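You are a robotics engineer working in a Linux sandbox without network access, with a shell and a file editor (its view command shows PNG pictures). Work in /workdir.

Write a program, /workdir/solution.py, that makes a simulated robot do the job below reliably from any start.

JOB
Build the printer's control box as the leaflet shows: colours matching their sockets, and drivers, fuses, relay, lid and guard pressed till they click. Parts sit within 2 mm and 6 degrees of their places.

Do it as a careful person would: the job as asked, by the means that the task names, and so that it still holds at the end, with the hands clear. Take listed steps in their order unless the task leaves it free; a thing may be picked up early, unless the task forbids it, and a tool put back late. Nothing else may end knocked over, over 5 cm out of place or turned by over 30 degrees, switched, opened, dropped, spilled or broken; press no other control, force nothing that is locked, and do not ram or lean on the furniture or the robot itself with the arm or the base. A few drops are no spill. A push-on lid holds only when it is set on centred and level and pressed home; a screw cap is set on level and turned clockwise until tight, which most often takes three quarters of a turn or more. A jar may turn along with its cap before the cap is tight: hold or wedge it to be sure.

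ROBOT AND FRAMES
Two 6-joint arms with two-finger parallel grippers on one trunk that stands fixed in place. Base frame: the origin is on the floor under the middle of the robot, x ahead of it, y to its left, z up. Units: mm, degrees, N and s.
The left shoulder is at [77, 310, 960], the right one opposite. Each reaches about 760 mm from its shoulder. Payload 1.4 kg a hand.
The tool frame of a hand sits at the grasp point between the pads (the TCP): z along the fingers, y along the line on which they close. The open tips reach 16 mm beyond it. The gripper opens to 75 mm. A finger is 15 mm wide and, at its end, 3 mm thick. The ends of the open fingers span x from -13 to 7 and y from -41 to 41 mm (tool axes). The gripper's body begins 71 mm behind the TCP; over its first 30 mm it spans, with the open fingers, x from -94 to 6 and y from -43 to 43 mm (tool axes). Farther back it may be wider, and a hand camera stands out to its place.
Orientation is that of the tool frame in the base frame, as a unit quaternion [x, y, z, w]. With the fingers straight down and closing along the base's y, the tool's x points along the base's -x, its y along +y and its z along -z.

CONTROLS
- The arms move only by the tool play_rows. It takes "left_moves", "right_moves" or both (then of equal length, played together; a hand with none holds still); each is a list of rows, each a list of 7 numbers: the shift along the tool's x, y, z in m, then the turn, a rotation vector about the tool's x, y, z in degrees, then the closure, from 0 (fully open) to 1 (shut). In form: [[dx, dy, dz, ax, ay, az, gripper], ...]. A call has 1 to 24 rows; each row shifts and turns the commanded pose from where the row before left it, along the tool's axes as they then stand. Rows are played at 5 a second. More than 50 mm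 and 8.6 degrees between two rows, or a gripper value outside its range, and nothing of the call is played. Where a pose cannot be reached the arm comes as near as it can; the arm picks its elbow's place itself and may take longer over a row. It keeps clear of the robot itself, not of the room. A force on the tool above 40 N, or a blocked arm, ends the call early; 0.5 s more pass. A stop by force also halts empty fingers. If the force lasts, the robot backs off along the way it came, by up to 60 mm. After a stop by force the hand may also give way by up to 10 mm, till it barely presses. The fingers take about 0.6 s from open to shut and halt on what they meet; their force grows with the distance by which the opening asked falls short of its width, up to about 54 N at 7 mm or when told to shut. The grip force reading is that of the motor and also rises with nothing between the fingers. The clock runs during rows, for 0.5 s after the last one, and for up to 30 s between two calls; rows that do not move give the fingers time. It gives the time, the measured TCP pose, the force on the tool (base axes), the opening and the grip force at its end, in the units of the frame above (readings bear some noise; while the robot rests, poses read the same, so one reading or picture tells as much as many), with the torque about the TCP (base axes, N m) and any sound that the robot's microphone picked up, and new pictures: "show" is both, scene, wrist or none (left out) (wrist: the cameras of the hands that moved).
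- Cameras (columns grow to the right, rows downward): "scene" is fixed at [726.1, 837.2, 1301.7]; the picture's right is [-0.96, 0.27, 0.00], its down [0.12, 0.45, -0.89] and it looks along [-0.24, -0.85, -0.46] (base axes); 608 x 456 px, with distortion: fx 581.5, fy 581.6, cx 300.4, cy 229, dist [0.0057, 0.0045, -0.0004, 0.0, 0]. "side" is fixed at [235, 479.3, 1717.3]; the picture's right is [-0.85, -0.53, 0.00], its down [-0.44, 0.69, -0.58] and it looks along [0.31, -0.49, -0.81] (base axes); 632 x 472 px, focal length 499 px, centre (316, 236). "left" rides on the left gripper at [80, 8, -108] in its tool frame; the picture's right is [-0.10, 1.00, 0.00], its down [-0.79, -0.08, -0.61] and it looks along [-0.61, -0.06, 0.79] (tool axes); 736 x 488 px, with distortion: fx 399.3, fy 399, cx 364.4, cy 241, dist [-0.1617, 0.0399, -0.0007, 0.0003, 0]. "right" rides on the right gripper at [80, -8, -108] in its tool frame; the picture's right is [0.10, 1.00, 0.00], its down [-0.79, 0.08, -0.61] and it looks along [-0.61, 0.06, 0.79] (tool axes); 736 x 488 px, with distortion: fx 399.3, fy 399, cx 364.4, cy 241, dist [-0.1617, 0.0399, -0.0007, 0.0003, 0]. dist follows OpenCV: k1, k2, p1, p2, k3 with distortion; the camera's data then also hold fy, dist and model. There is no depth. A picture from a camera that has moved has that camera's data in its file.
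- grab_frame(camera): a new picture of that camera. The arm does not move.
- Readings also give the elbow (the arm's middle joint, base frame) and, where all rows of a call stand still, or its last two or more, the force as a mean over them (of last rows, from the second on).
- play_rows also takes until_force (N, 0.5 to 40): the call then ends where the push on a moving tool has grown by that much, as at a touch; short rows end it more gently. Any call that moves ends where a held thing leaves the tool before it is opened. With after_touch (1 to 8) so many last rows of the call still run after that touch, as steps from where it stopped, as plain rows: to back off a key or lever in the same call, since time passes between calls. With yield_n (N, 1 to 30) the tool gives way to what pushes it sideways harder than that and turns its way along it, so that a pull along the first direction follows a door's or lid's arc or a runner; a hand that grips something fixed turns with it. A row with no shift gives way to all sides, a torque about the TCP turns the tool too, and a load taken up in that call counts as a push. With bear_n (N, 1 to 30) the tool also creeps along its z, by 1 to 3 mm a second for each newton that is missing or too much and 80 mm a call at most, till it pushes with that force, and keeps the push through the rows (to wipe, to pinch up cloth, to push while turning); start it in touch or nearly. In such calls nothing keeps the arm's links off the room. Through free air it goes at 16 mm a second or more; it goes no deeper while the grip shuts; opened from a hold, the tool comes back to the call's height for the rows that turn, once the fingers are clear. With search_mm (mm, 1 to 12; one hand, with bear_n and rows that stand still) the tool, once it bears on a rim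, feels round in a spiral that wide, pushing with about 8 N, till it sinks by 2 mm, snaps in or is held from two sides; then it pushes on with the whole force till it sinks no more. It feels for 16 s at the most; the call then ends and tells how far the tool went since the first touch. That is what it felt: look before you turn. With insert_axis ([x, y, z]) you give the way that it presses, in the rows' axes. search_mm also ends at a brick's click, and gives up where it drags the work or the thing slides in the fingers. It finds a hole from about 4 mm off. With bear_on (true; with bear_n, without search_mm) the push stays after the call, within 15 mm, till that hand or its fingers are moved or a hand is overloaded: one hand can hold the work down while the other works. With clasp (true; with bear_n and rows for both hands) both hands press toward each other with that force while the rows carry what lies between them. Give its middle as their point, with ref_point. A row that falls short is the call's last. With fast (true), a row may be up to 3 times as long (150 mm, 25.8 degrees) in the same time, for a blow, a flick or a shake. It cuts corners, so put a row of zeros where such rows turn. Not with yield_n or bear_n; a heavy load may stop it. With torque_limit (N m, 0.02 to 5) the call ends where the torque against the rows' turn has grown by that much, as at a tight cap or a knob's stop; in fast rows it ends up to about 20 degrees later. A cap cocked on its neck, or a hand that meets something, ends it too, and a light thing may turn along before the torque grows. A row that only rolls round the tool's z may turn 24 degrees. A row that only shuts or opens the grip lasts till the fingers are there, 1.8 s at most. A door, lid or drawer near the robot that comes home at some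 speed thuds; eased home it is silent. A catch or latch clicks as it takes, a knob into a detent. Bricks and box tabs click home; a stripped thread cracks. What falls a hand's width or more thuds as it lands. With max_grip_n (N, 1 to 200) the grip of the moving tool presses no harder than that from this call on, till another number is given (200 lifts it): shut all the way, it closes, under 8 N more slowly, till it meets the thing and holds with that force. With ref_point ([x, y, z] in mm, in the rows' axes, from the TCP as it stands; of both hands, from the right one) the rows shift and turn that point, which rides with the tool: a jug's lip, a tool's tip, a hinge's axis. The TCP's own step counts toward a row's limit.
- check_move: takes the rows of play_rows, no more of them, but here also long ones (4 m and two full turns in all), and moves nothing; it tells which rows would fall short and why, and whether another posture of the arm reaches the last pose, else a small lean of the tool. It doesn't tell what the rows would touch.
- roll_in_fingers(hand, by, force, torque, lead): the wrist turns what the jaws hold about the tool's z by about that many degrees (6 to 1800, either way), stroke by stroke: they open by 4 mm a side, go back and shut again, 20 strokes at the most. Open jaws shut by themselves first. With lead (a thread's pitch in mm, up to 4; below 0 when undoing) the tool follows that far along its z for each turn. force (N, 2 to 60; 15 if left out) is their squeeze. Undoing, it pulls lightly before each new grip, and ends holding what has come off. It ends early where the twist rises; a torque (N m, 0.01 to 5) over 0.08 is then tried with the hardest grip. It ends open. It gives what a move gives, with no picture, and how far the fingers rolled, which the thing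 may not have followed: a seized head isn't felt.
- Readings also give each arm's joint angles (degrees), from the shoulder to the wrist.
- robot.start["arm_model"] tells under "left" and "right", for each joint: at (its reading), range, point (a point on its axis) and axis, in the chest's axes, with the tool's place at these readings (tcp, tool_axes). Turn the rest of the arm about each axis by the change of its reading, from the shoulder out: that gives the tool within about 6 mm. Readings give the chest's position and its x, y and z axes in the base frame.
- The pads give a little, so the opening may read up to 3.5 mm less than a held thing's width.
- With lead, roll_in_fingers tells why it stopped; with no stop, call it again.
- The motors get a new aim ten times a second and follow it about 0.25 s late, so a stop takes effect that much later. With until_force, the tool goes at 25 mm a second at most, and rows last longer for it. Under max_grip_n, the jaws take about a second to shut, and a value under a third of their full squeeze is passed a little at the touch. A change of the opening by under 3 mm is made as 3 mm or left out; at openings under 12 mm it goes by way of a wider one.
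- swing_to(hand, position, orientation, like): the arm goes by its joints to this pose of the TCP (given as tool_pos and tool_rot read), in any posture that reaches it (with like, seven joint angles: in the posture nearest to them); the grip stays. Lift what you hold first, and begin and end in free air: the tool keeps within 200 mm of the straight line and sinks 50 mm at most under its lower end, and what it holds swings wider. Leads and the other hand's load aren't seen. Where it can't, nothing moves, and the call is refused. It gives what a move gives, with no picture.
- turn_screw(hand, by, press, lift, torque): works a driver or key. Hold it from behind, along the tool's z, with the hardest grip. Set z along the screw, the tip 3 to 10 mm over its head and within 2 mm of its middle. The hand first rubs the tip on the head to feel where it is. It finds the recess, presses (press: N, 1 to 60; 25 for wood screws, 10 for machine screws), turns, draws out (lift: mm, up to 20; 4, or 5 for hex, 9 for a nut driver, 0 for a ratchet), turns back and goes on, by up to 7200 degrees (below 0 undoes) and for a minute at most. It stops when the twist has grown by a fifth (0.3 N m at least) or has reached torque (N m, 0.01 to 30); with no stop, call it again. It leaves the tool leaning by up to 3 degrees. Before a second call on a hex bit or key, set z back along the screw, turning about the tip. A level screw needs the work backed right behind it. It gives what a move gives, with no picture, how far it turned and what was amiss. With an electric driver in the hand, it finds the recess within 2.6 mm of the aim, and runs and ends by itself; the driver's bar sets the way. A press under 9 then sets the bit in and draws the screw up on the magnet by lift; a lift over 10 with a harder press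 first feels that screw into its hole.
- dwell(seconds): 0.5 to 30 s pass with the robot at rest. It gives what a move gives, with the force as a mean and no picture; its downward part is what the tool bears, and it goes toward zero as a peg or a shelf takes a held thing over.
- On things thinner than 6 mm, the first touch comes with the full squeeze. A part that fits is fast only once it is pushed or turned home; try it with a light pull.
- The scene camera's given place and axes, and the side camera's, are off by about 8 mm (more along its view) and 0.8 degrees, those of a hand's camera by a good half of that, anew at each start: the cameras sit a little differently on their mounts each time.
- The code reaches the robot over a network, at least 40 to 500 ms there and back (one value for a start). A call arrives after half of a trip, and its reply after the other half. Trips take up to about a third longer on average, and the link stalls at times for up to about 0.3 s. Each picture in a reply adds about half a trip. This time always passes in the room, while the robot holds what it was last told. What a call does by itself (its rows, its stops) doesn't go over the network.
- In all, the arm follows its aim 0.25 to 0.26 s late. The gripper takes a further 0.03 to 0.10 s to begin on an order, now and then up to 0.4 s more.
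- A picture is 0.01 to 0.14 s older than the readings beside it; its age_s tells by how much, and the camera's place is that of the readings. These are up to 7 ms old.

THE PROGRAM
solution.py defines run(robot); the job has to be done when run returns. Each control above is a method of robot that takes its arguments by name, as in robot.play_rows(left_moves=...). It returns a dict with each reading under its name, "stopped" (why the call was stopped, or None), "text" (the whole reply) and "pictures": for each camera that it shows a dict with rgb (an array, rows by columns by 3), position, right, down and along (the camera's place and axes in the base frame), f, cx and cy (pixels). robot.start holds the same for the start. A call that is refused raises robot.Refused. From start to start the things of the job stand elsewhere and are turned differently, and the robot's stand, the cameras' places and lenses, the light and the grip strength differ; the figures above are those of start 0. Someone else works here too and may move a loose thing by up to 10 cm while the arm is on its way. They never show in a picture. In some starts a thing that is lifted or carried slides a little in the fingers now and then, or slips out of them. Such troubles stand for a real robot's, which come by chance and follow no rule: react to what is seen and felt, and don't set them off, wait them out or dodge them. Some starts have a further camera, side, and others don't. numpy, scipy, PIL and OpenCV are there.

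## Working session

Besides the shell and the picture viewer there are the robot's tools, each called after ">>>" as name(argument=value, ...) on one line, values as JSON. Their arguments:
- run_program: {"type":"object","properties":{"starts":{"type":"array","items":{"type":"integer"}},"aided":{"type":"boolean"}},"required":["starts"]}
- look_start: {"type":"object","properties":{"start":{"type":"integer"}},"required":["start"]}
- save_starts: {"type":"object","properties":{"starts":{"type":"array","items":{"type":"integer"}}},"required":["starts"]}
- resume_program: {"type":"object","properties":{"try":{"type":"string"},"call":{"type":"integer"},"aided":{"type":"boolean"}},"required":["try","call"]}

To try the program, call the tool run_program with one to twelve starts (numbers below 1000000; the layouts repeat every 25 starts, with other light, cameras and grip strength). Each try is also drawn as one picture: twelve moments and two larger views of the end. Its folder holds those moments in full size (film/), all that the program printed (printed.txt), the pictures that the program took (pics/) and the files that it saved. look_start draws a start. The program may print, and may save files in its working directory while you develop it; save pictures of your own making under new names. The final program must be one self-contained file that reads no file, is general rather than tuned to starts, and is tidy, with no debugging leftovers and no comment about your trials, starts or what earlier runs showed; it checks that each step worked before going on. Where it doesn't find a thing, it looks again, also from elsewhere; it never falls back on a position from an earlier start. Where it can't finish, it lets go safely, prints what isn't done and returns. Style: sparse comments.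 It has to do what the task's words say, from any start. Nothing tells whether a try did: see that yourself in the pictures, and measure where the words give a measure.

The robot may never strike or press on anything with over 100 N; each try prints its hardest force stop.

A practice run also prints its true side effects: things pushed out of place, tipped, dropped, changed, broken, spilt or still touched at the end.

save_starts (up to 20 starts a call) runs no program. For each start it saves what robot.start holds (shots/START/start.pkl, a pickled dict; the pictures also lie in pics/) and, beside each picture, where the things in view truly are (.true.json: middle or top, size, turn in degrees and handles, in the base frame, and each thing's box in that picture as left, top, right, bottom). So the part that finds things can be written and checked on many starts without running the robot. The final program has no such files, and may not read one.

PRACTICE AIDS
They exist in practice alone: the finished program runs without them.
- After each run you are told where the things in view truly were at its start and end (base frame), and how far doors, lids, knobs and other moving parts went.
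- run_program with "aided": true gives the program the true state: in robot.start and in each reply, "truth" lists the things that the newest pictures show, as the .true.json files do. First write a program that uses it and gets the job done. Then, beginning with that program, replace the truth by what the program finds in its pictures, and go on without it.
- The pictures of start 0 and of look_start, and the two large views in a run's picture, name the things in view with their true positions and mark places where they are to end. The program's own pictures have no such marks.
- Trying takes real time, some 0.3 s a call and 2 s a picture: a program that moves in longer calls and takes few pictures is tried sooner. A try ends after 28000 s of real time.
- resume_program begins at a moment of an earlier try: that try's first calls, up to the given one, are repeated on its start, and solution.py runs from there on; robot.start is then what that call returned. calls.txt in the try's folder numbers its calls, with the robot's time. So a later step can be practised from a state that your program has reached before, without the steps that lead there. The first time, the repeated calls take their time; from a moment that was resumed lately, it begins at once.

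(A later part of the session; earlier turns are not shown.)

```bash
cd /workdir && wc -l src/*.py && cat build.py && cat src/e_arm.py
```

```text
  175 src/a_geom.py
  279 src/b_vision.py
  117 src/c_parts.py
  277 src/d_world.py
  214 src/e_arm.py
  188 src/f_find.py
  636 src/g_job.py
 1886 total
import glob,sys
src='\n\n'.join(open(f).read().rstrip('\n')+'\n' for f in sorted(glob.glob('/workdir/src/[a-z]_*.py')))
for f in sys.argv[1:]: src+='\n\n'+(f'RESUME="/workdir/{f}"\n' if f.endswith('.pkl') else open(f'/workdir/dev/{f}.py').read())
open('/workdir/solution.py','w').write(src);compile(src,'s','exec')
# ---------------------------------------------------------------- moving a soft arm

class Trouble(Exception):
    pass


class Arm:
    """q holds the joint angles as read and cmd as commanded; goals are true poses of the tool."""
    STIFFNESS = np.radians([80, 80, 80, 14, 10, 10])

    def __init__(self, robot, name):
        self.robot, self.name, self.kin = robot, name, Kinematics(robot.start, name)
        self.world = self.slot = self.seen_at = self.last = None
        self.lash, self.closure, self.q, self.clicked = 0., 0., self.kin.q0, False
        self.drag = np.zeros((2, 6))
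        self.shapes = {}
        self.read(robot.start, False)
        self.view = View(robot.start['pictures'][name])
        self.mount = inv(self.kin.tool(self.q)) @ self.view.given
        self.cmd = self.q

    def shape(self):
        opening = round(self.width * 2) / 2
        if opening not in self.shapes:
            self.shapes[opening] = hand_model(opening)
        return self.shapes[opening]

    def read(self, reply, pictures=True):
        picture = reply.get('pictures', {}).get(self.name) if pictures else None
        self.view = View(picture) if picture else None
        key = self.name + '_'
        if self.view:
            T = self.view.given @ inv(self.mount)
        else:
            T = pose(reply[key + 'tool_pos'], Rotation.from_quat(reply[key + 'tool_rot']).as_matrix())
        q = self.kin.joints(T)
        self.lash, self.q = np.clip(self.lash + (q[0] - self.q[0]) / .2, -1, 1), q
        self.width = reply[key + 'grip_width']
        self.force = np.array(reply.get(key + 'mean force', reply[key + 'ft_force']), float)
        self.clicked |= any(line.startswith('heard') and ('snap' in line or 'click' in line)
                            for line in reply['text'].split('\n'))

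    def sync(self, q=None):
        """Make the commanded pose known again by giving it outright."""
        q = self.q if q is None else q
        T = self.kin.tool(q)
        reply = self.robot.swing_to(hand=self.name, position=T[:3, 3].tolist(), like=np.insert(q, 2, 0).tolist(),
                                    orientation=Rotation.from_matrix(T[:3, :3]).as_quat().tolist())
        self.cmd = q
        self.read(reply)

    def play(self, commands, still=0, show=False, closure=None, **options):
        """Command these joint angles, one set a row."""
        self.closure = self.closure if closure is None else closure
        path = [self.cmd]
        for q in commands:
            step = inv(self.kin.tool(path[-1])) @ self.kin.tool(q)
            count = int(max(np.linalg.norm(step[:3, 3]) / 45, angle(step) / 7.8)) + 1
            path += list(np.linspace(path[-1], q, count + 1)[1:])
        path = np.array(path + [path[-1]] * still)
        T = self.kin.tool(path)
        steps = untwist(inv(T[:-1]) @ T[1:]) * np.repeat([.001, 180 / np.pi], 3)
        rows = np.c_[np.where(np.abs(steps) < 1e-9, 0, steps), np.full(len(steps), self.closure)].tolist()
        for i in range(0, len(rows), 24):
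            last = dict(show='wrist') if show and i + 24 >= len(rows) else {}
            reply = self.robot.play_rows(**{self.name + '_moves': rows[i:i + 24]}, **options, **last)
            self.read(reply)
            if reply['stopped'] or 'out of reach' in reply['text']:
                self.sync()
                raise Trouble('the %s arm was stopped: %s' % (self.name, reply['stopped'] or 'out of reach'))
        self.cmd = path[-1]

    def look(self, *things, also=()):
        """Track these things in a fresh picture; those in also only serve as landmarks."""
        if self.view is None:
            self.play([], 1, show=True)
        self.last, self.view = self.view, None
        self.world.age(self)
        seen = [self.world.track(self, self.last, thing, False) for thing in also]
        if seen.count(False) > 1 and not any(seen):
            self.world.strain(self, 40)
            seen = [self.world.track(self, self.last, thing, False) for thing in also]
        for thing, there in zip(also, seen):
            if there is False:
                self.world.unsettle(thing, .7)
        return [self.world.track(self, self.last, thing) for thing in things]

    def tool(self):
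        return self.world.where(self)

    def solve(self, T, straightest=1):
        """The joint readings at which the tool is truly at T."""
        true = q = self.kin.joints(T, straightest)
        for _ in range(2):
            q = true - self.world.error(self, q)
        return q

    def friction(self, q, way):
        """How far the command has to lead each joint to keep it moving that way."""
        w = xf(self.kin.tool(q), self.kin.wrist) - self.kin.base
        band = np.array([.4, .55 - .2 * way[1] + .0026 * np.hypot(w[0], w[1]), .95, .9, .9, .9])
        return way * (band + np.where(way > 0, *self.drag))

    def follow(self, qs, show=False, still=3, closure=None, **options):
        """Lead the joints along these readings against their friction, then let them rest."""
        qs = np.array([self.q, *qs])
        ahead = np.arange(len(qs) - 1)
        commands = []
        for i in ahead:
            rest = qs[min(i + 5, len(qs) - 1)] - qs[max(min(i, len(qs) - 6), 0)]
            commands.append(qs[i + 1] + self.friction(qs[i + 1], np.sign(rest) * (np.abs(rest) > .12)))
        self.play(commands + [commands[-1]] * still + [qs[-1]], 1, show, closure, **options)

    def line(self, A, B):
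        """Readings along a straight line, as far as the arm reaches."""
        return self.solve(between(A, B, np.linspace(0, 1, 16)), 12)

    def glide(self, qs, speed=28, **options):
        """Pass through these readings at about speed mm a row, easing in and out."""
        qs = np.vstack([self.q, np.clip(qs, *self.kin.limits.T + [[3], [-3]])])
        T = self.kin.tool(qs)
        steps = untwist(inv(T[:-1]) @ T[1:]).reshape(-1, 2, 3)
        ends = np.cumsum([0, *(np.linalg.norm(steps, axis=2) * [1, 260]).max(1) + 1e-6])
        left, marks = 0., []
        while left < ends[-1] - .2 or not marks:
            marks.insert(0, ends[-1] - left)
            left += min(speed, 1 + .9 * left, 6 + .5 * (ends[-1] - left))
        self.follow(np.array([np.interp(marks, ends, q) for q in qs.T]).T, **options)

    def move(self, goal, **options):
        self.glide(self.line(self.tool(), goal), **options)

    def rise(self, height, **options):
        self.move(raised(self.tool(), height), speed=8, **options)

    def nudge(self, dq, show=False):
        """Pulse the joints on by dq and learn their friction from how far they got."""
        q, way = self.q, np.sign(dq)
        rows = 2 if np.abs(dq).max() < .6 else 4
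        self.play([q + dq + self.friction(q, way)] * rows + [q + dq], 1, show)
        short = np.clip((dq - (self.q - q)) * way, -.4, .4)
        stuck = np.abs(self.q - q) < .03
        for side, moved in enumerate((way > 0, way < 0)):
            self.drag[side] += moved * np.where(stuck, np.maximum(.6 * short, .1), .5 * short)
        self.drag = np.clip(self.drag, -.6, .8)

    def creep(self, goal, point, mm, degrees, rise=0., tries=14):
        """Bring a point of the tool within mm (x, y, height) of its place at goal, or rise mm above it.

        With a rise, it aims so that lowering the shoulder alone sets the point on its place, and it ends
        if the point gets there by itself. x and y are along and across the fingers' plane.
        """
        self.drag *= .6
        if self.kin.slack(self.solve(goal)) < -4:
            raise Trouble('a pose is out of reach')
        for attempt in range(tries + 1):
            T = self.tool()
            level = np.c_[np.cross(goal[:3, 1], UP), goal[:3, 1], UP].T
            A = np.kron(np.eye(2), level @ T[:3, :3]) @ adjoint(pose(-point))
            J = A @ self.kin.jacobian(self.q + self.world.error(self, self.q))
            miss = np.r_[level @ (xf(goal, point) - xf(T, point)), level @ rotvec(goal[:3, :3] @ T[:3, :3].T)]
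            W = np.eye(6)
            if rise:
                if miss[2] > -.3 * rise:
                    return False
                W[:2, 2] = -J[:2, 1] / J[2, 1]
            miss = W @ miss + rise * np.eye(6)[2]
            scale = 1 / np.r_[mm, np.radians(degrees)] / (1 + max(0, attempt - 6) * .12)
            J, miss = scale[:, None] * (W @ J), scale * miss
            if np.abs(miss).max() < 1 or attempt == tries:
                return np.abs(miss).max() < 1
            best, caution = (np.inf, None), .004 if attempt < 6 else .02
            for chosen in itertools.product((0, 1), repeat=6):
                K = J * chosen
                noise = (K * K).sum(0)
                dq = np.linalg.solve(K.T @ K + np.diag(caution * noise + .01), K.T @ miss)
                cost = ((miss - K @ dq) ** 2).sum() + noise @ (.06 ** 2 + caution * dq ** 2)
                if any(chosen) and cost < best[0]:
                    best = cost, dq
            self.nudge(best[1] * min(1, 2.5 / np.abs(best[1]).max()))

    def grip(self, opening, force=None, show=False):
        options = {} if force is None else dict(max_grip_n=force)
        self.play([], 5 if force else 3, show, max(0, 1 - opening / 75), **options)

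    def sink(self, mm):
        """Lower the hand by the shoulder alone."""
        dq = np.eye(6)[1] * mm / -(self.tool()[2, :3] @ self.kin.jacobian(self.q)[:3, 1])
        self.play([self.q + self.friction(self.q, np.sign(dq)) + dq * share for share in (.3, .6, 1, 1)], 2)

    def touch_down(self):
        """Lower the hand till it, or what it holds, meets something."""
        down = np.r_[-.004 * self.kin.tool(self.cmd)[2, :3], 0, 0, 0, self.closure].tolist()
        for _ in range(5):
            reply = self.robot.play_rows(**{self.name + '_moves': [down] * 15}, until_force=5)
            self.read(reply)
            if reply['stopped'] or 'touch' in reply['text']:
                break
        self.sync()

    def press(self, force, point, way):
        """Lead the joints so that a point of the tool pushes that way with this force. False if the arm balks."""
        J, way = self.kin.jacobian(self.q), way @ self.tool()[:3, :3]
        turns = np.sign(np.linalg.lstsq(J, np.r_[way, 0, 0, 0], rcond=None)[0]) * [0, 1, 1, 1, 0, 0]
        lead = way @ (adjoint(pose(-point)) @ J)[:3] * force * (180 / np.pi / 1000) / self.STIFFNESS
        goal = self.q + lead + .7 * self.friction(self.q, turns)
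        try:
            self.play([(self.cmd + goal) / 2, goal], 3)
        except Trouble:
            return False
        return True

    def relax(self, **options):
        self.play([(self.cmd + self.q) / 2, self.q], 2, **options)
```

```bash
cd /workdir && sed -n 1,420p src/g_job.py
```

```text
# ---------------------------------------------------------------- the job

HAND, SPREADS = hand_points()
SQUARE = (0, 90, 180, 270)
TIP = np.array([0., 0, 16])
GIVE = .12  # mm that an arm sinks by its readings, but not in truth, for a newton
RELEASE = 6  # by how much the fingers open to leave a part
STATIONS = [np.array([x, y, TABLE]) for x, ys in ((440, (280, 30, -230, -450)), (570, (-480, -220, 40, 300)),
                                                  (360, (280, 0, -300)), (450, (500, -600))) for y in ys]


class Hopeless(Exception):
    pass


class Missing(Trouble):
    def __init__(self, thing, why='is not where it was'):
        super().__init__('the %s %s' % (thing.name, why))
        self.thing = thing


def hold(point, yaw, tilt):
    R = aim(yaw, tilt)
    return pose(np.asarray(point, float) - R @ PINCH, R)


def grips(middle, across_x, across_y, heights, offsets=(0,)):
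    """Grips on a block. Across each axis it has a width and a cost, or None; the first height is the best."""
    return [(flat(*middle, z, yaw) @ pose((offset, 0, 0)), way[0], way[1] + 3 * abs(offset) + 6 * k)
            for yaw, way in zip(SQUARE, 2 * [across_y, across_x]) if way
            for k, z in enumerate(heights) for offset in offsets]


def tilt_of(T):
    return np.degrees(np.arctan2(-T[..., 2, 0], -T[..., 2, 2]))


def outline(model):
    """Points all round a model's lower side."""
    ring = model.corners[ConvexHull(model.corners[:, :2]).vertices]
    P = np.vstack([np.linspace(a, b, 2 + int(np.linalg.norm(b - a) / 8)) for a, b in zip(ring, np.roll(ring, 1, 0))])
    return np.vstack([P * [1, 1, 0], P * [.5, .5, 0], model.corners])


class Plan:
    """An arm, its tool's pose in the part's frame, the width that it grips, its opening and where the part goes."""

    def __init__(self, arm, grasp, width, opening, place):
        self.arm, self.grasp, self.width, self.opening, self.place = arm, grasp, width, opening, place


class Job:
    def __init__(self, robot):
        self.robot = robot
        self.left, self.right = self.arms = [Arm(robot, 'left'), Arm(robot, 'right')]
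        walls = [(flat(x, s * 46.5, 16, yaw), 3, abs(x) / 5)
                 for x in range(-48, 49, 16) for s in (1, -1) for yaw in (0, 180)]
        walls += [(flat(s * 60.4, y, 16, yaw), 3, 3 + abs(y) / 5)
                  for y in (-17, 0, 20) for s in (1, -1) for yaw in (90, 270)]
        self.case = Thing('case', case_model(), BLUE, 1, walls, .5)
        self.board = Thing('board', board_model(), GREEN, 1, grips((2, -9), (20, 0), (13, 8), [17]), .48)
        self.board.goes_on(self.case, flat(0, -.1, 11.85), 6.5, False)
        model, ways = driver_model(), grips((0, 0), (12, 0), None, [17]) + grips((0, 0), (15.2, 25), (20.3, 25), [11])
        self.drivers = [Thing('driver %d' % (k + 1), model, BLUE, 1, ways, .5, 4).goes_on(self.board, flat(x, y, 3.1), 7.2)
                        for k, (x, y) in enumerate(DRIVER_SOCKETS)]
        # A push outside the pegs tips the board till its corner meets the floor. One socket is outside, one on the edge.
        for driver, share in zip(self.drivers[2:], (.5, 1)):
            driver.lean = twist(share * np.r_[.2, .8, 0, np.radians([-8.2, 2.7, 0])])
        ways = grips((0, 0), (6.3, 0), (19, 25), [16.5])
        self.fuses = [Thing(name, fuse_model(colour), colour, 2, ways, .61, 4.5).goes_on(self.board, flat(x, y, 2.5), 7.7)
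                      for (name, (x, y)), colour in zip(FUSE_SOCKETS.items(), (RED, YELLOW))]
        for fuse in self.fuses:
            fuse.span, fuse.spare = 0, -.3
        ways = grips((0, 0), (15.2, 0), (19, 6), [18, 14.5], (0, 3, -3))
        ways += [(pose((0, 0, 11.25), spin(0, side)), 22.5, 30) for side in (90, -90)]
        self.relay = Thing('relay', relay_model(), BLUE, 2, ways, .48, 9).goes_on(self.board, flat(*RELAY_SOCKET, 2.6), 7.6)
        self.lid = Thing('lid', lid_model(), ORANGE, 2, grips((0, 0), (52, 0), (52, 25), [36]))
        self.lid.goes_on(self.case, flat(0, 0, 17), 5).span = 42
        self.fan = Thing('fan', fan_model(), None, 4, grips((0, 0), (40, 0), (40, 0), [7.3]), .47, 3.5)
        self.fan.goes_on(self.lid, flat(0, 0, 38.9), 16.5, False)
        self.guard = Thing('guard', guard_model(), None, 4, grips((0, 0), (40, 0), (40, 0), [7]), .6, 3.5)
        self.guard.goes_on(self.lid, flat(0, 0, 48.9), 6.5)
        self.trays = [Thing('tray', tray_model(), SLATE, 2) for _ in range(2)]
        self.todo = [self.board, *self.drivers, *self.fuses, self.relay, self.lid, self.fan, self.guard]
        self.world = World(self.arms, [self.case, *self.todo, *self.trays])
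        self.finder = Finder(self.world, self.trays)
        self.parked, self.busy, self.holders, self.attempt, self.failed = set(), self.left, [], None, []

    # -- getting about

    def terrain(self, without=()):
        return Terrain(self.world, self.trays, without)

    def load(self, arm):
        return next((t for t in self.world.things if t.parent is arm), None)

    def in_hand(self, part):
        return inv(part.parent.tool()) @ self.world.where(part)

    def underside(self, arm):
        """Points under a hand and what it holds, in the tool's frame."""
        part = self.load(arm)
        return np.vstack([HAND + SPREADS * arm.width] + ([xf(self.in_hand(part), outline(part.model))] if part else []))

    def park(self, arm):
        if arm not in self.parked:
            side = np.sign(arm.kin.base[1])
            self.cross(arm, hold((270, side * 400, 950), side * 20, 0))
            self.parked.add(arm)

    def travel(self, arm, goal, **options):
        self.park(self.right if arm is self.left else self.left)
        if arm in self.parked:
            arm.sync(arm.cmd)
        self.parked.discard(arm)
        self.busy = arm
        self.cross(arm, goal, **options)

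    def cross(self, arm, goal, **options):
        """Go up, across at the lowest level that is clear, and down."""
        terrain, start = self.terrain(), arm.tool()
        points = np.vstack([self.underside(arm), HAND + SPREADS * 75 * (1 - options.get('closure', arm.closure))])
        for level in min(start[2, 3], goal[2, 3]) + np.arange(0, 200, 8):
            A, B = (raised(T, max(0, level - T[2, 3])) for T in (start, goal))
            up, down = arm.line(start, A), arm.line(B, goal)
            qs = np.linspace(up[-1], down[0], 50)
            if terrain.room(arm.kin.tool(qs + self.world.error(arm, qs)), points).min() > 15:
                break
        arm.glide(np.vstack([up, qs, down]), **options)

    # -- searching

    def landmarks(self, arm, but=()):
        eye = self.world.locate(arm)[0][:3, 3]
        return [t for t in self.world.things if t not in but and t.T is not None and t.parent is None
                and np.linalg.norm(self.world.where(t)[:3, 3] - eye) < 230 + 2.5 * t.model.half.max()]

    def scan(self, point, distance, turn):
        """Look at a point past the fingertips with the best placed hand; returns that arm, or None."""
        for arm in sorted(self.arms, key=lambda a: abs(a.kin.base[1] - point[1]) + 1000 * bool(self.load(a))):
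            radial = np.degrees(np.arctan2(*(point - arm.kin.base)[1::-1]))
            for tilt, more in ((5, 0), (-5, 0), (12, 0), (-15, 0), (20, 0), (28, 10), (35, 40)):
                R = aim(radial + turn, tilt)
                goal = pose(point - R @ (arm.mount[:3, 3] + (distance + more) * unit(np.array([-.4, 0, 1]))), R)
                if arm.kin.slack(arm.solve(goal)) > 2:
                    self.travel(arm, goal, show=True, closure=arm.closure * bool(self.load(arm)))
                    arm.look(also=self.landmarks(arm))
                    return arm
        return None

    def inspect(self, thing, point):
        """Look closely, and from other sides, till it is clear whether and how the thing lies at a point."""
        failures = evidence = 0
        for distance, turn in ((235, 0), (195, 0), (195, 40), (195, -40)):
            arm = self.scan(point, distance + .6 * thing.model.half.max(), turn)
            if arm is None:
                continue
            if thing.T is None:
                spots = [p for p in self.finder.spots(arm, arm.last, thing) if np.linalg.norm(p - point) < 50]
                if not spots:
                    return
                point = min(spots, key=lambda p: np.linalg.norm(p - point))
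            else:
                point = xf(thing.T, thing.model.centre)
            before, lead = thing.T, self.finder.identify(arm, arm.last, thing, point)
            if lead is None:
                failures, evidence = failures + 1, 0
            else:
                evidence = lead + evidence * (before is not None and apart(thing, before, thing.T) < 30)
            if failures == 2 or evidence > 12:
                return

    def search(self, near=None):
        """Look over the table, first about a point, till every thing is found."""
        things = sorted(self.world.things, key=lambda t: (t in self.trays, t.model.half.max() < 30, t is self.case))
        for turn, self.finder.lenience in ((0, 0), (30, .04), (-30, .08)):
            points = STATIONS[:] if near is None else [near, *sorted(STATIONS, key=lambda p: np.linalg.norm(p - near))]
            tried = []
            while points and (wanted := [t for t in things if t.T is None]):
                point = points.pop(0)
                arm = self.scan(point, 360, turn)
                if arm is None:
                    continue
                for tray in [t for t in wanted if t in self.trays][:1]:
                    if self.finder.find_tray(arm, arm.last, tray) and abs(tray.T[0, 3] - 20 - point[0]) > 20:
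                        points.insert(0, tray.T[:3, 3] - [20, 0, 0])
                leads = [(t, p) for t in wanted if t not in self.trays for p in self.finder.spots(arm, arm.last, t)]
                for thing, spot in leads:
                    taken = any((np.abs(xf(inv(t.T), spot) - t.model.centre) < t.model.half + 10).all()
                                for t in wanted if t.T is not None and t not in self.trays)
                    again = any(model is thing.model and np.linalg.norm(spot - p) < 15 for model, p in tried)
                    unlikely = not turn and thing not in (self.case, self.relay) and (spot[:2] > (640, 530)).any()
                    if thing.T is None and not (taken or again or unlikely):
                        tried.append((thing.model, spot))
                        self.inspect(thing, spot)
        if any(t.T is None for t in things):
            raise Hopeless('not found: ' + ', '.join(t.name for t in things if t.T is None))

    # -- planning

    def strain(self, arm, T):
        """What it costs to work with the tool at these poses; infinite beyond the reach."""
        q = arm.solve(T)
        slack = arm.kin.slack(q)
        tilt = tilt_of(T)
        cost = np.abs(tilt - 6) / 2 + np.maximum(14 - slack, 0) * 1.5 + np.interp(q[..., 2], (0, 52, 58), (90, 3.6, 0))
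        cost += 1.5 * np.maximum(np.abs(tilt - 6) - 42, 0) + np.maximum(np.abs(q[..., 0]) - 50, 0)
        for bad in self.failed:
            off = np.linalg.norm((T - bad)[..., :3, :], axis=-2)
            cost = cost + 12 * ((off[..., 3] < 20) & (off[..., :3].max(-1) < .3))
        return np.where((slack > 3) & (np.abs(T[..., 2, 1]) < .2) & (T[..., 2, 2] < -.5), cost, np.inf)

    def grasps(self, arm, part):
        """The ways in which the arm can take a part, or holds it: tool poses in its frame, widths, openings, costs."""
        if part.parent is arm:
            return (np.array([a]) for a in (inv(self.in_hand(part)), part.plan.width, part.plan.opening, 0))
        tilts = np.arange(-180, 180, 3)
        grasps = np.concatenate([frame @ hold((0, 0, 0), 0, tilts) for frame, _, _ in part.grips])
        widths, costs = np.repeat([g[1:] for g in part.grips], len(tilts), 0).T
        tools, terrain = self.world.where(part) @ grasps, self.terrain()
        costs = costs + self.strain(arm, tools)
        grasps, tools, widths, costs = (a[np.isfinite(costs)] for a in (grasps, tools, widths, costs))
        rooms = [terrain.room(tools, HAND + SPREADS * (widths + gap)[:, None, None]) for gap in (6, 9, 12, 17)]
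        narrow = np.min(rooms[2:], 0) < np.minimum(np.min(rooms[:2], 0) - 1, 1)
        room = np.where(narrow, np.min(rooms[:2], 0), np.min(rooms[2:], 0))
        lift = np.clip(2.6 - room, 0, part.lift)
        grasps[:, :3, 3] += lift[:, None] * self.world.where(part)[2, :3]
        hidden = self.terrain([part]).room(tools, np.linspace(arm.mount[:3, 3], PINCH, 24)[:-2]) < 0
        costs += 3 * lift + 6 * np.maximum(2.6 - room - lift, 0) + 40 * hidden + 15 * narrow
        return (a[room + lift > .8] for a in (grasps, widths, widths + np.where(narrow, 9, 17), costs))

    def plan(self, part, places, costs=0, tilts=(-58, 58)):
        """The cheapest way to take a part and bring it to one of these places, or None."""
        terrain, held, best = self.terrain([part]), part.parent in self.arms, (np.inf, None)
        costs = np.broadcast_to(costs, len(places))
        for arm in [part.parent] if held else self.arms:
            grasps, widths, openings, extra = self.grasps(arm, part)
            x, y, z = np.einsum('pi,gij->jgp', places[:, 2, :3], grasps[:, :3, :3])
            tilt = np.degrees(np.arctan2(-x, -z))
            g, p = np.nonzero((np.abs(y) < (.19 if held else .06)) & (tilts[0] < tilt) & (tilt < tilts[1]))
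            bound = extra[g] + costs[p] + np.abs(tilt[g, p] - 6) / 2
            for k in np.array_split(np.argsort(bound), len(bound) // 1000 + 1):
                if not len(k) or bound[k[0]] >= best[0]:
                    break
                tools = places[p[k]] @ grasps[g[k]]
                total = extra[g[k]] + costs[p[k]] + self.strain(arm, tools)
                i = np.flatnonzero(total < best[0])
                i = i[terrain.room(tools[i], HAND + SPREADS * (widths[g[k[i]], None, None] + RELEASE)) > 2 - 3 * held]
                if len(i):
                    j = k[i[total[i].argmin()]]
                    best = total[i].min(), Plan(arm, grasps[g[j]], widths[g[j]], openings[g[j]], places[p[j]])
        return best[1]

    def seats(self, part):
        return self.world.where(part.base) @ part.seat @ flat(0, 0, 0, np.arange(part.turns) * 360 / part.turns) @ part.lean

    def least_tilt(self, arm, places, point, yaws):
        """For each place of the case, the least tilt at which the arm reaches a point of it."""
        tilts = np.arange(0, 41, 2)
        q = arm.solve(places[:, None, None] @ hold(point, np.array(yaws)[:, None], tilts))
        return np.where((arm.kin.slack(q) > 10) & (q[..., 2] > 50), tilts, 60).min((1, 2))

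    def awkwardness(self, places):
        """How badly the arms have to stretch or twist to fill the case at these places."""
        turn = np.abs(wrap(np.degrees(np.arctan2(places[:, 1, 0], places[:, 0, 0])) + 100))
        needs = [self.least_tilt(self.left, places, (x, 21, 32), [90]) for x in (-36, 36)]
        needs += [self.least_tilt(self.right, places, (*RELAY_SOCKET, 32), SQUARE) - 2,
                  self.least_tilt(self.right, places, (0, 0, 53), (0, 180))]
        return np.max(needs, 0) + .2 * np.sum(needs, 0) + turn / 10 + np.maximum(turn - 40, 0)

    def case_places(self):
        """Places for the case on the bare table between the trays, as near the front as it goes."""
        terrain = self.terrain([self.case])
        middles = np.array([self.world.where(tray)[:3, 3] for tray in self.trays])
        rim = outline(self.case.model) * [1.13, 1.16, 0]
        places = []
        for yaw in np.arange(0, 360, 7.5):
            depth = (np.abs(spin(2, yaw)[0, :2]) * self.case.model.half[:2]).sum()
            x, y = np.meshgrid(middles[:, 0].mean() - 105 + depth + np.arange(0, 130, 10),
                               np.arange(*np.sort(middles[:, 1]) + [200, -200], 6))
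            T = pose(np.stack([x, y, 0 * x + TABLE], -1), spin(2, yaw))
            free = terrain.under(xf(T, rim)).max(-1) < TABLE + 1
            places += [row[ok][0] for row, ok in zip(T, free) if ok.any()]
        return np.reshape(places, (-1, 4, 4))

    def rests(self, part):
        """Places to set a part down and their costs: on its feet if possible, else ready to be stood up."""
        terrain, small = self.terrain([part]), part.model.half.max() < 15
        grid = np.mgrid[-130:131:20, -65:66:13, 4:5].reshape(3, -1).T
        spots = np.vstack([xf(self.world.where(tray), grid) for tray in self.trays])
        radius = 29 if small else np.linalg.norm(part.model.half[:2]) + 4
        around = np.c_[np.vstack([disc(0, 0, r, 24) for r in np.linspace(0, radius, 6)]), np.zeros(144)]
        spots = spots[terrain.under(spots[:, None] + around).max(1) < TRAY + 1.5]
        for holder in self.holders:
            spots = spots[np.linalg.norm(spots - holder, axis=1) > radius + 16]
        feet = part.model.feet.max(0)
        steady = .65 * np.degrees(np.arctan2(feet[[1, 0]], part.model.centre[2])) * small
        stands = feet[:2].min() > 1
        turns = [(spin(axis, lean), abs(lean) * 2.5 + 500 * (not stands)) for axis in (0, 1) for lean in range(-24, 25, 3)
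                 if abs(lean) <= steady[axis]]
        turns += [(spin(axis, side + lean), 200 + abs(lean))
                  for axis in (0, 1) for side in (90, -90) for lean in range(-30, 31, 10) if small]
        R = (spin(2, np.arange(0, 360, 15))[:, None] @ [R for R, _ in turns]).reshape(-1, 3, 3)
        cost = np.tile([cost for _, cost in turns], 24)
        origins = -R @ part.model.centre - np.outer(((part.model.corners - part.model.centre) @ R[:, 2].T).min(0), UP)
        places, costs = [np.empty((0, 4, 4))], [[]]
        for arm, reach in itertools.product(self.arms, (320, 420)):
            out, chosen = (spots - arm.kin.base)[:, :2], []
            far = np.linalg.norm(out, axis=1)
            for k in np.argsort(np.abs(far - reach) + np.abs(out[:, 1]) / 5):
                if len(chosen) < 4 and all(np.linalg.norm(spots[k] - spots[j]) > 40 for j in chosen):
                    chosen.append(k)
                    askew = np.abs(R[:, :2, 2] @ unit(out[k]) + (1 if stands else -.35))
                    places.append(pose(spots[k] + origins, R))
                    costs.append(cost + np.where(cost < 200, 0, 100 * askew + abs(far[k] - 420) / 4))
        places, costs = np.concatenate(places), np.concatenate(costs)
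        if not stands and self.world.known(part.base):
            T, parent, part.parent = part.T, part.parent, None
            for k in np.argsort(costs)[:200]:
                part.T = self.finder.tipped(part.model, places[k], TRAY)
                costs[k] -= 150 * bool(self.seating(part))
            part.T, part.parent = T, parent
        return places, costs

    # -- handling

    def take(self, part, plan):
        arm, world, part.plan = plan.arm, self.world, plan
        if part.parent is arm:
            return
        planned = world.where(part)
        self.attempt = planned @ plan.grasp
        for height in (65, 24, 3):
            goal = raised(world.where(part) @ plan.grasp, height) @ pose((0, 0, -.4 * height * (height > 3)))
            if height == 65:
                self.travel(arm, goal, show=True, closure=0)
            else:
                arm.move(goal, speed=8 if height == 3 else 20, show=True, closure=1 - plan.opening / 75)
            seen = arm.look(part, also=self.landmarks(arm, [part, *self.trays]))[0]
            if not (seen or seen is None and height < 65):
                raise Missing(part)
            moved = inv(planned) @ world.where(part)
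            if height == 65 and (angle(moved) > 12 or np.linalg.norm(moved[:3, 3]) > 25):
                raise Trouble('the %s lies elsewhere' % part.name)
        widest = part.spare + (np.ptp(part.model.corners @ plan.grasp[:3, 1]) if part.clicks else plan.width)
        # Too wide a grip has caught a holder or a rim as well: the part is nearer to the camera than it seemed.
        for nearer in (0, 3, 6):
            goal = pose(nearer * unit((world.locate(arm)[0] - world.where(part))[:3, 3])) @ world.where(part) @ plan.grasp
            arm.creep(goal, PINCH, (1, .7, .7), (1, 1.5, 1.5))
            if np.linalg.norm(xf(goal, PINCH) - xf(arm.tool(), PINCH)) > 3.5:
                raise Missing(part)
            arm.grip(0, 60 if part.clicks else 40)
            if plan.width - 3.5 < arm.width < widest:
                break
            empty = arm.width < widest
            arm.grip(plan.opening)
            if empty or nearer == 6:
                raise Missing(part)
        plan.width = max(plan.width, arm.width)
        # The pads centre the part and set it square to themselves.
        off = untwist(pose(-PINCH) @ inv(arm.tool()) @ goal @ pose(PINCH)) * [1, 0, 1, 0, 1, 0]
        held = arm.tool() @ pose(PINCH) @ twist(off) @ pose(-PINCH) @ inv(plan.grasp)
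        world.put(part, inv(world.locate(arm)[0]) @ held, .35, .7, arm)
        world.unsettle(part, .3)
        arm.rise(22, show=True)
        self.check_hold(part)

    def check_hold(self, part, landmarks=()):
        """Look how a part sits in the fingers; it may have slid or dropped."""
        arm = part.parent
        self.world.unsettle(part, .06)
        if arm.look(part, also=landmarks)[0] is False or arm.width < part.plan.width - 3.5:
            raise Missing(part)

    def let_go(self, part, opening, onto=None):
        arm = part.parent
        arm.grip(opening)
        self.world.attach(part, onto)
        arm.rise(40, show=True)

    def set_down(self, part):
        """Put a held part on the table or a tray, and see where it comes to rest."""
        arm, place = part.parent, part.plan.place
        self.attempt = place @ inv(self.in_hand(part))
        self.travel(arm, raised(self.attempt, 20), show=True)
        self.check_hold(part, self.landmarks(arm))
        goal = raised(place, 6) @ inv(self.in_hand(part))
        arm.move(goal, speed=8)
        arm.creep(goal, xf(self.in_hand(part), part.model.centre), (2.5, 2.5, 2), (1.5, 1.5, 3), tries=8)
        arm.sink((self.world.where(part) - place)[2, 3] + 1.5)
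        arm.relax()
        self.let_go(part, part.plan.opening)
        self.finder.settle(part, part.T, (self.finder.floor(part.T[:3, 3]), 0))
        if not arm.look(part)[0]:
            raise Missing(part)

    def gap(self, part, seat):
        """Where the part is, seen from its seat."""
        return inv(self.world.where(part.base) @ seat) @ self.world.where(part)

    def aside(self, part, seat, offset):
        return np.linalg.norm(self.gap(part, seat)[:2, 3] - part.lean[:2, 3] / 2 - offset)

    def line_up(self, part, seat, offset):
        """Bring a held part just over its seat."""
        arm, world = part.parent, self.world
        touch, degrees = part.depth + angle(part.lean) / 6, (.8, .8, min(.6, 15 / part.model.half[0]))

        def goal(height):
            place = world.where(part.base) @ seat @ pose((*offset, 0)) @ part.lean
            return raised(place, touch + height) @ inv(self.in_hand(part))

        def check(may_hide=True):
            self.check_hold(part)
            world.unsettle(part.base, .03)
            seen = world.track(arm, arm.last, part.base)
            if part is self.lid and not may_hide:
                seen = world.track(arm, arm.last, self.board) or seen
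            elif part.base is self.board and (not seen or tilt_of(arm.tool()) > 40):
                seen = world.track(arm, arm.last, self.case) or seen
```

```bash
cd /workdir && sed -n 420,640p src/g_job.py
```

```text
                seen = world.track(arm, arm.last, self.case) or seen
            if not (seen or may_hide and seen is None):
                raise Missing(part.base)

        if np.linalg.norm(self.gap(part, seat)[:3, 3]) > touch + 20:
            if part.model.half[0] > 30:
                # A broad part hides its seat, so the first look is from beside it.
                terrain, points = self.terrain(), self.underside(arm)
                peeks = [goal(height) @ pose((0, side * 1.3 * part.model.half[0], 0)) for height in (40, 70) for side in (1, -1)]
                self.travel(arm, min(peeks, key=lambda T: (terrain.room(T, points) < 12, arm.solve(T)[2] < 40,
                                                           np.linalg.norm((T - arm.tool())[:3, 3]))), show=True)
                check(False)
            self.travel(arm, goal(25), show=True)
            check(part.model.half[0] > 30)
        arm.move(goal(9), speed=12, show=True)
        check()
        for _ in range(5):
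            there = arm.creep(goal(-1.2), self.in_hand(part)[:3, 3], (.5, .35, 2.5), degrees, 6.2)
            before = self.gap(part, seat)
            if before[2, 3] < touch + 1:
                if self.aside(part, seat, offset) < 1.1 or before[2, 3] < part.depth - 2.5:
                    break
                arm.rise(7)
            check()
            if there and np.abs((before - self.gap(part, seat))[:2, 3]).max() < .35:
                break

    def push_home(self, part, seat, offset):
        """Lower and press a part that is lined up. False if it only rests on the rim."""
        arm, world, point = part.parent, self.world, self.in_hand(part)[:3, 3]
        arm.clicked = False
        arm.sink(self.gap(part, seat)[2, 3] - part.depth + 1)
        if self.aside(part, seat, offset) > 1.9 and self.gap(part, seat)[2, 3] > part.depth - 2.5:
            return False
        heights = []
        for force in (3, 7, 11, 15, 18, 21, 24, 27) if part.clicks else (1.5, 2.5, 3, 4, 4, 4, 5, 5):
            pressing = arm.press(force, point, -(world.where(part.base) @ seat @ part.lean)[:3, 2])
            heights.append(self.gap(part, seat)[2, 3] + GIVE * force)
            astray = force < 8 and self.aside(part, seat, offset) > 5
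            if not pressing or astray or (arm.clicked if part.clicks else heights[-1] < 1 and force > 2):
                break
        arm.relax()
        world.strain(arm, force / 2)
        world.unsettle(part, .3)
        world.unsettle(part.base, .3)
        if arm.clicked or not part.clicks:
            return arm.clicked or heights[-1] < max(part.depth - 3.5, heights[0] - 2.2)
        world.unsettle(part, 1)
        self.check_hold(part)
        world.track(arm, arm.last, part.base)
        highest = xf(self.gap(part, seat), part.model.feet)[:, 2].max()
        return highest < part.depth - 2.2 and self.aside(part, seat, (0, 0)) < 3

    def lift_off(self, part, seat):
        """Raise a part off the rim. If the board comes up with it, it was in: both go back, and the answer is False."""
        arm, board = part.parent, self.board
        arm.rise(6, show=True)
        if part.base is not board:
            return True
        self.world.loosen(board, (.5, .5, 4), (4, 4, .5))
        arm.look(self.case, board)
        lifted = ((board.T - board.seat) @ seat)[2, 3] > 3
        self.world.put(board, board.seat, .5, .4, self.case)
        if lifted:
            arm.rise(-6)
            self.push_home(part, seat, self.gap(part, seat)[:2, 3])
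        return not lifted

    def thumb(self, arm, part, seat, turn):
        """Press a part along its own axis with the fingertips; if it is cocked, on its higher side."""
        world, gap = self.world, self.gap(part, seat)
        most = np.minimum(.45 * part.model.half[:2], 5)
        height = max(P[:, 2].max() for P, _, _ in part.model.solids if np.ptp(P[:, 1]) > 9)
        top = xf(world.where(part), (*part.grips[0][0][:2, 3] + np.clip(35 * gap[2, :2], -most, most), height))
        goal = pose(top - turn @ TIP, turn)
        arm.move(raised(goal, 6), speed=10, closure=1 - part.span / 75)
        arm.creep(goal, TIP, (.8, .6, 2), (2, 2, 3), 4)
        arm.sink(xf(arm.tool(), TIP)[2] - top[2] + 1)
        for force in (4, 10, 16, 21, 25, 28) if part.clicks else (2, 4):
            if not arm.press(force, TIP, -(world.where(part.base) @ seat @ part.lean @ gap)[:3, 2]) or arm.clicked:
                break
        arm.relax()
        world.unsettle(part.base, .5)
        arm.rise(30)
        arm.grip(part.plan.opening + 15, show=True)

    def is_home(self, arm, part, seat):
        """Look at a part that has been let go on its seat."""
        doubt = (.3, .5) if arm.clicked else ((.7, .7, 2), (3, 3, 1))
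        self.world.put(part, raised(seat, 0 if arm.clicked else 1), *doubt, part.base)
        seen = arm.look(part.base, part)[1]
        gap = self.gap(part, seat)
        return arm.clicked if part.clicks else seen and np.abs(gap[:3, 3]).max() < 1.5 and angle(gap) < 3

    def insert(self, part):
        arm, world, self.attempt = part.parent, self.world, None
        seats = part.seat @ flat(0, 0, 0, np.arange(part.turns) * 360 / part.turns)
        seat = min(seats, key=lambda S: angle(inv(world.where(part.base) @ S) @ part.plan.place))
        x, y = self.in_hand(part)[1, :2]
        for along, across in 2 * [(0, 0)] + [(1, 0), (-1, 0), (0, .7), (0, -.7), (2, 0), (-2, 0), (0, 0)]:
            offset = across * x - along * y, across * y + along * x
            self.line_up(part, seat, offset)
            if self.push_home(part, seat, offset) or not self.lift_off(part, seat):
                break
        else:
            raise Hopeless('the %s does not go in' % part.name)
        turn = arm.tool()[:3, :3]
        self.let_go(part, part.plan.width + RELEASE, part.base)
        for presses in range(4):
            if self.is_home(arm, part, seat):
                return
            if presses < 3:
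                self.thumb(arm, part, seat, turn)
        raise Hopeless('the %s does not go home' % part.name)

    def seating(self, part):
        """A plan to seat a part in one grip, or None. A fallen fuse cannot be stood up, so it goes in from the side."""
        return self.plan(part, self.seats(part), tilts=(-40, 58) if part in self.fuses else (-16, 38))

    def fetch(self, part):
        """Get a part into a grip with which it can be seated; stand it up or turn it first where need be."""
        if part in self.fuses and self.world.where(part)[2, 2] < .9:
            part.model = fuse_model(part.colour, True)
        for _ in range(5):
            if plan := self.seating(part):
                return self.take(part, plan)
            self.shift(part, *self.rests(part))
        raise Hopeless('there is no way to bring the %s to its place' % part.name)

    def shift(self, part, places, costs):
        """Move a thing to the best of these places."""
        plan = self.plan(part, places, costs)
        if plan is None:
            raise Missing(part, 'cannot be moved from where it seems to be')
        self.take(part, plan)
        self.set_down(part)

    def place_case(self):
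        """Bring the case to where both arms can work in it."""
        for _ in range(4):
            places = self.case_places()
            costs = self.awkwardness(places)
            now = np.inf if self.case.parent else self.awkwardness(self.world.where(self.case)[None])[0]
            if now < costs.min() + 8:
                return
            self.shift(self.case, places[costs < now], 4 * costs[costs < now])

    # -- the whole job

    def recover(self, trouble):
        """Get clear and forget what is not where it was; returns the point at which to look for it."""
        arm, world = self.busy, self.world
        if self.attempt is not None:
            self.failed.append(self.attempt)
        lost = world.bottom(trouble.thing) if isinstance(trouble, Missing) else self.load(arm)
        arm.move(raised(arm.tool(), max(0, TABLE + 90 - arm.tool()[2, 3])), speed=10)
        if lost is None:
            return None
        if lost.parent is arm and arm.width > 1.5:
            for much in (.3, 3):
                world.unsettle(lost, much)
                if arm.width > lost.plan.width - 3.5 and arm.look(lost)[0]:
                    return None
            self.give_up_hold(arm)
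        point = np.r_[world.where(lost)[:2, 3], TABLE]
        lost.T = lost.parent = None
        return point

    def give_up_hold(self, arm):
        """Lower whatever the hand holds onto a free spot, by touch, and let it go."""
        part = self.load(arm)
        plan = self.plan(part, *self.rests(part))
        if plan:
            self.travel(arm, raised(plan.place, 20) @ inv(self.in_hand(part)))
        arm.touch_down()
        self.let_go(part, part.plan.opening)

    def install(self, part):
        near = None
        for _ in range(8):
            try:
                self.search(near)
                self.holders = self.holders or [fuse.T[:3, 3] for fuse in self.fuses]
                if part is self.board and part.parent is None:
                    self.place_case()
                self.fetch(part)
                return self.insert(part)
            except Trouble as trouble:
                print('Again with the %s: %s.' % (part.name, trouble))
                near = self.recover(trouble)
        raise Hopeless('too many mishaps with the ' + part.name)

    def build(self):
        for arm in self.arms:
            for _ in range(2):
                self.world.calibrate(arm, arm.view)
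            arm.sync()
        while self.todo:
            self.install(self.todo[0])
            self.todo.pop(0)

    def withdraw(self):
        for arm in self.arms:
            if self.load(arm):
                self.give_up_hold(arm)
        for arm in self.arms:
            self.park(arm)


def run(robot):
    job = Job(robot)
    for step in (job.build, job.withdraw):
        try:
            step()
        except Exception as trouble:
            print('Stopped: %s.' % trouble)
    print('Not done: ' + ', '.join(part.name for part in job.todo) if job.todo else 'The control box is built.')
```

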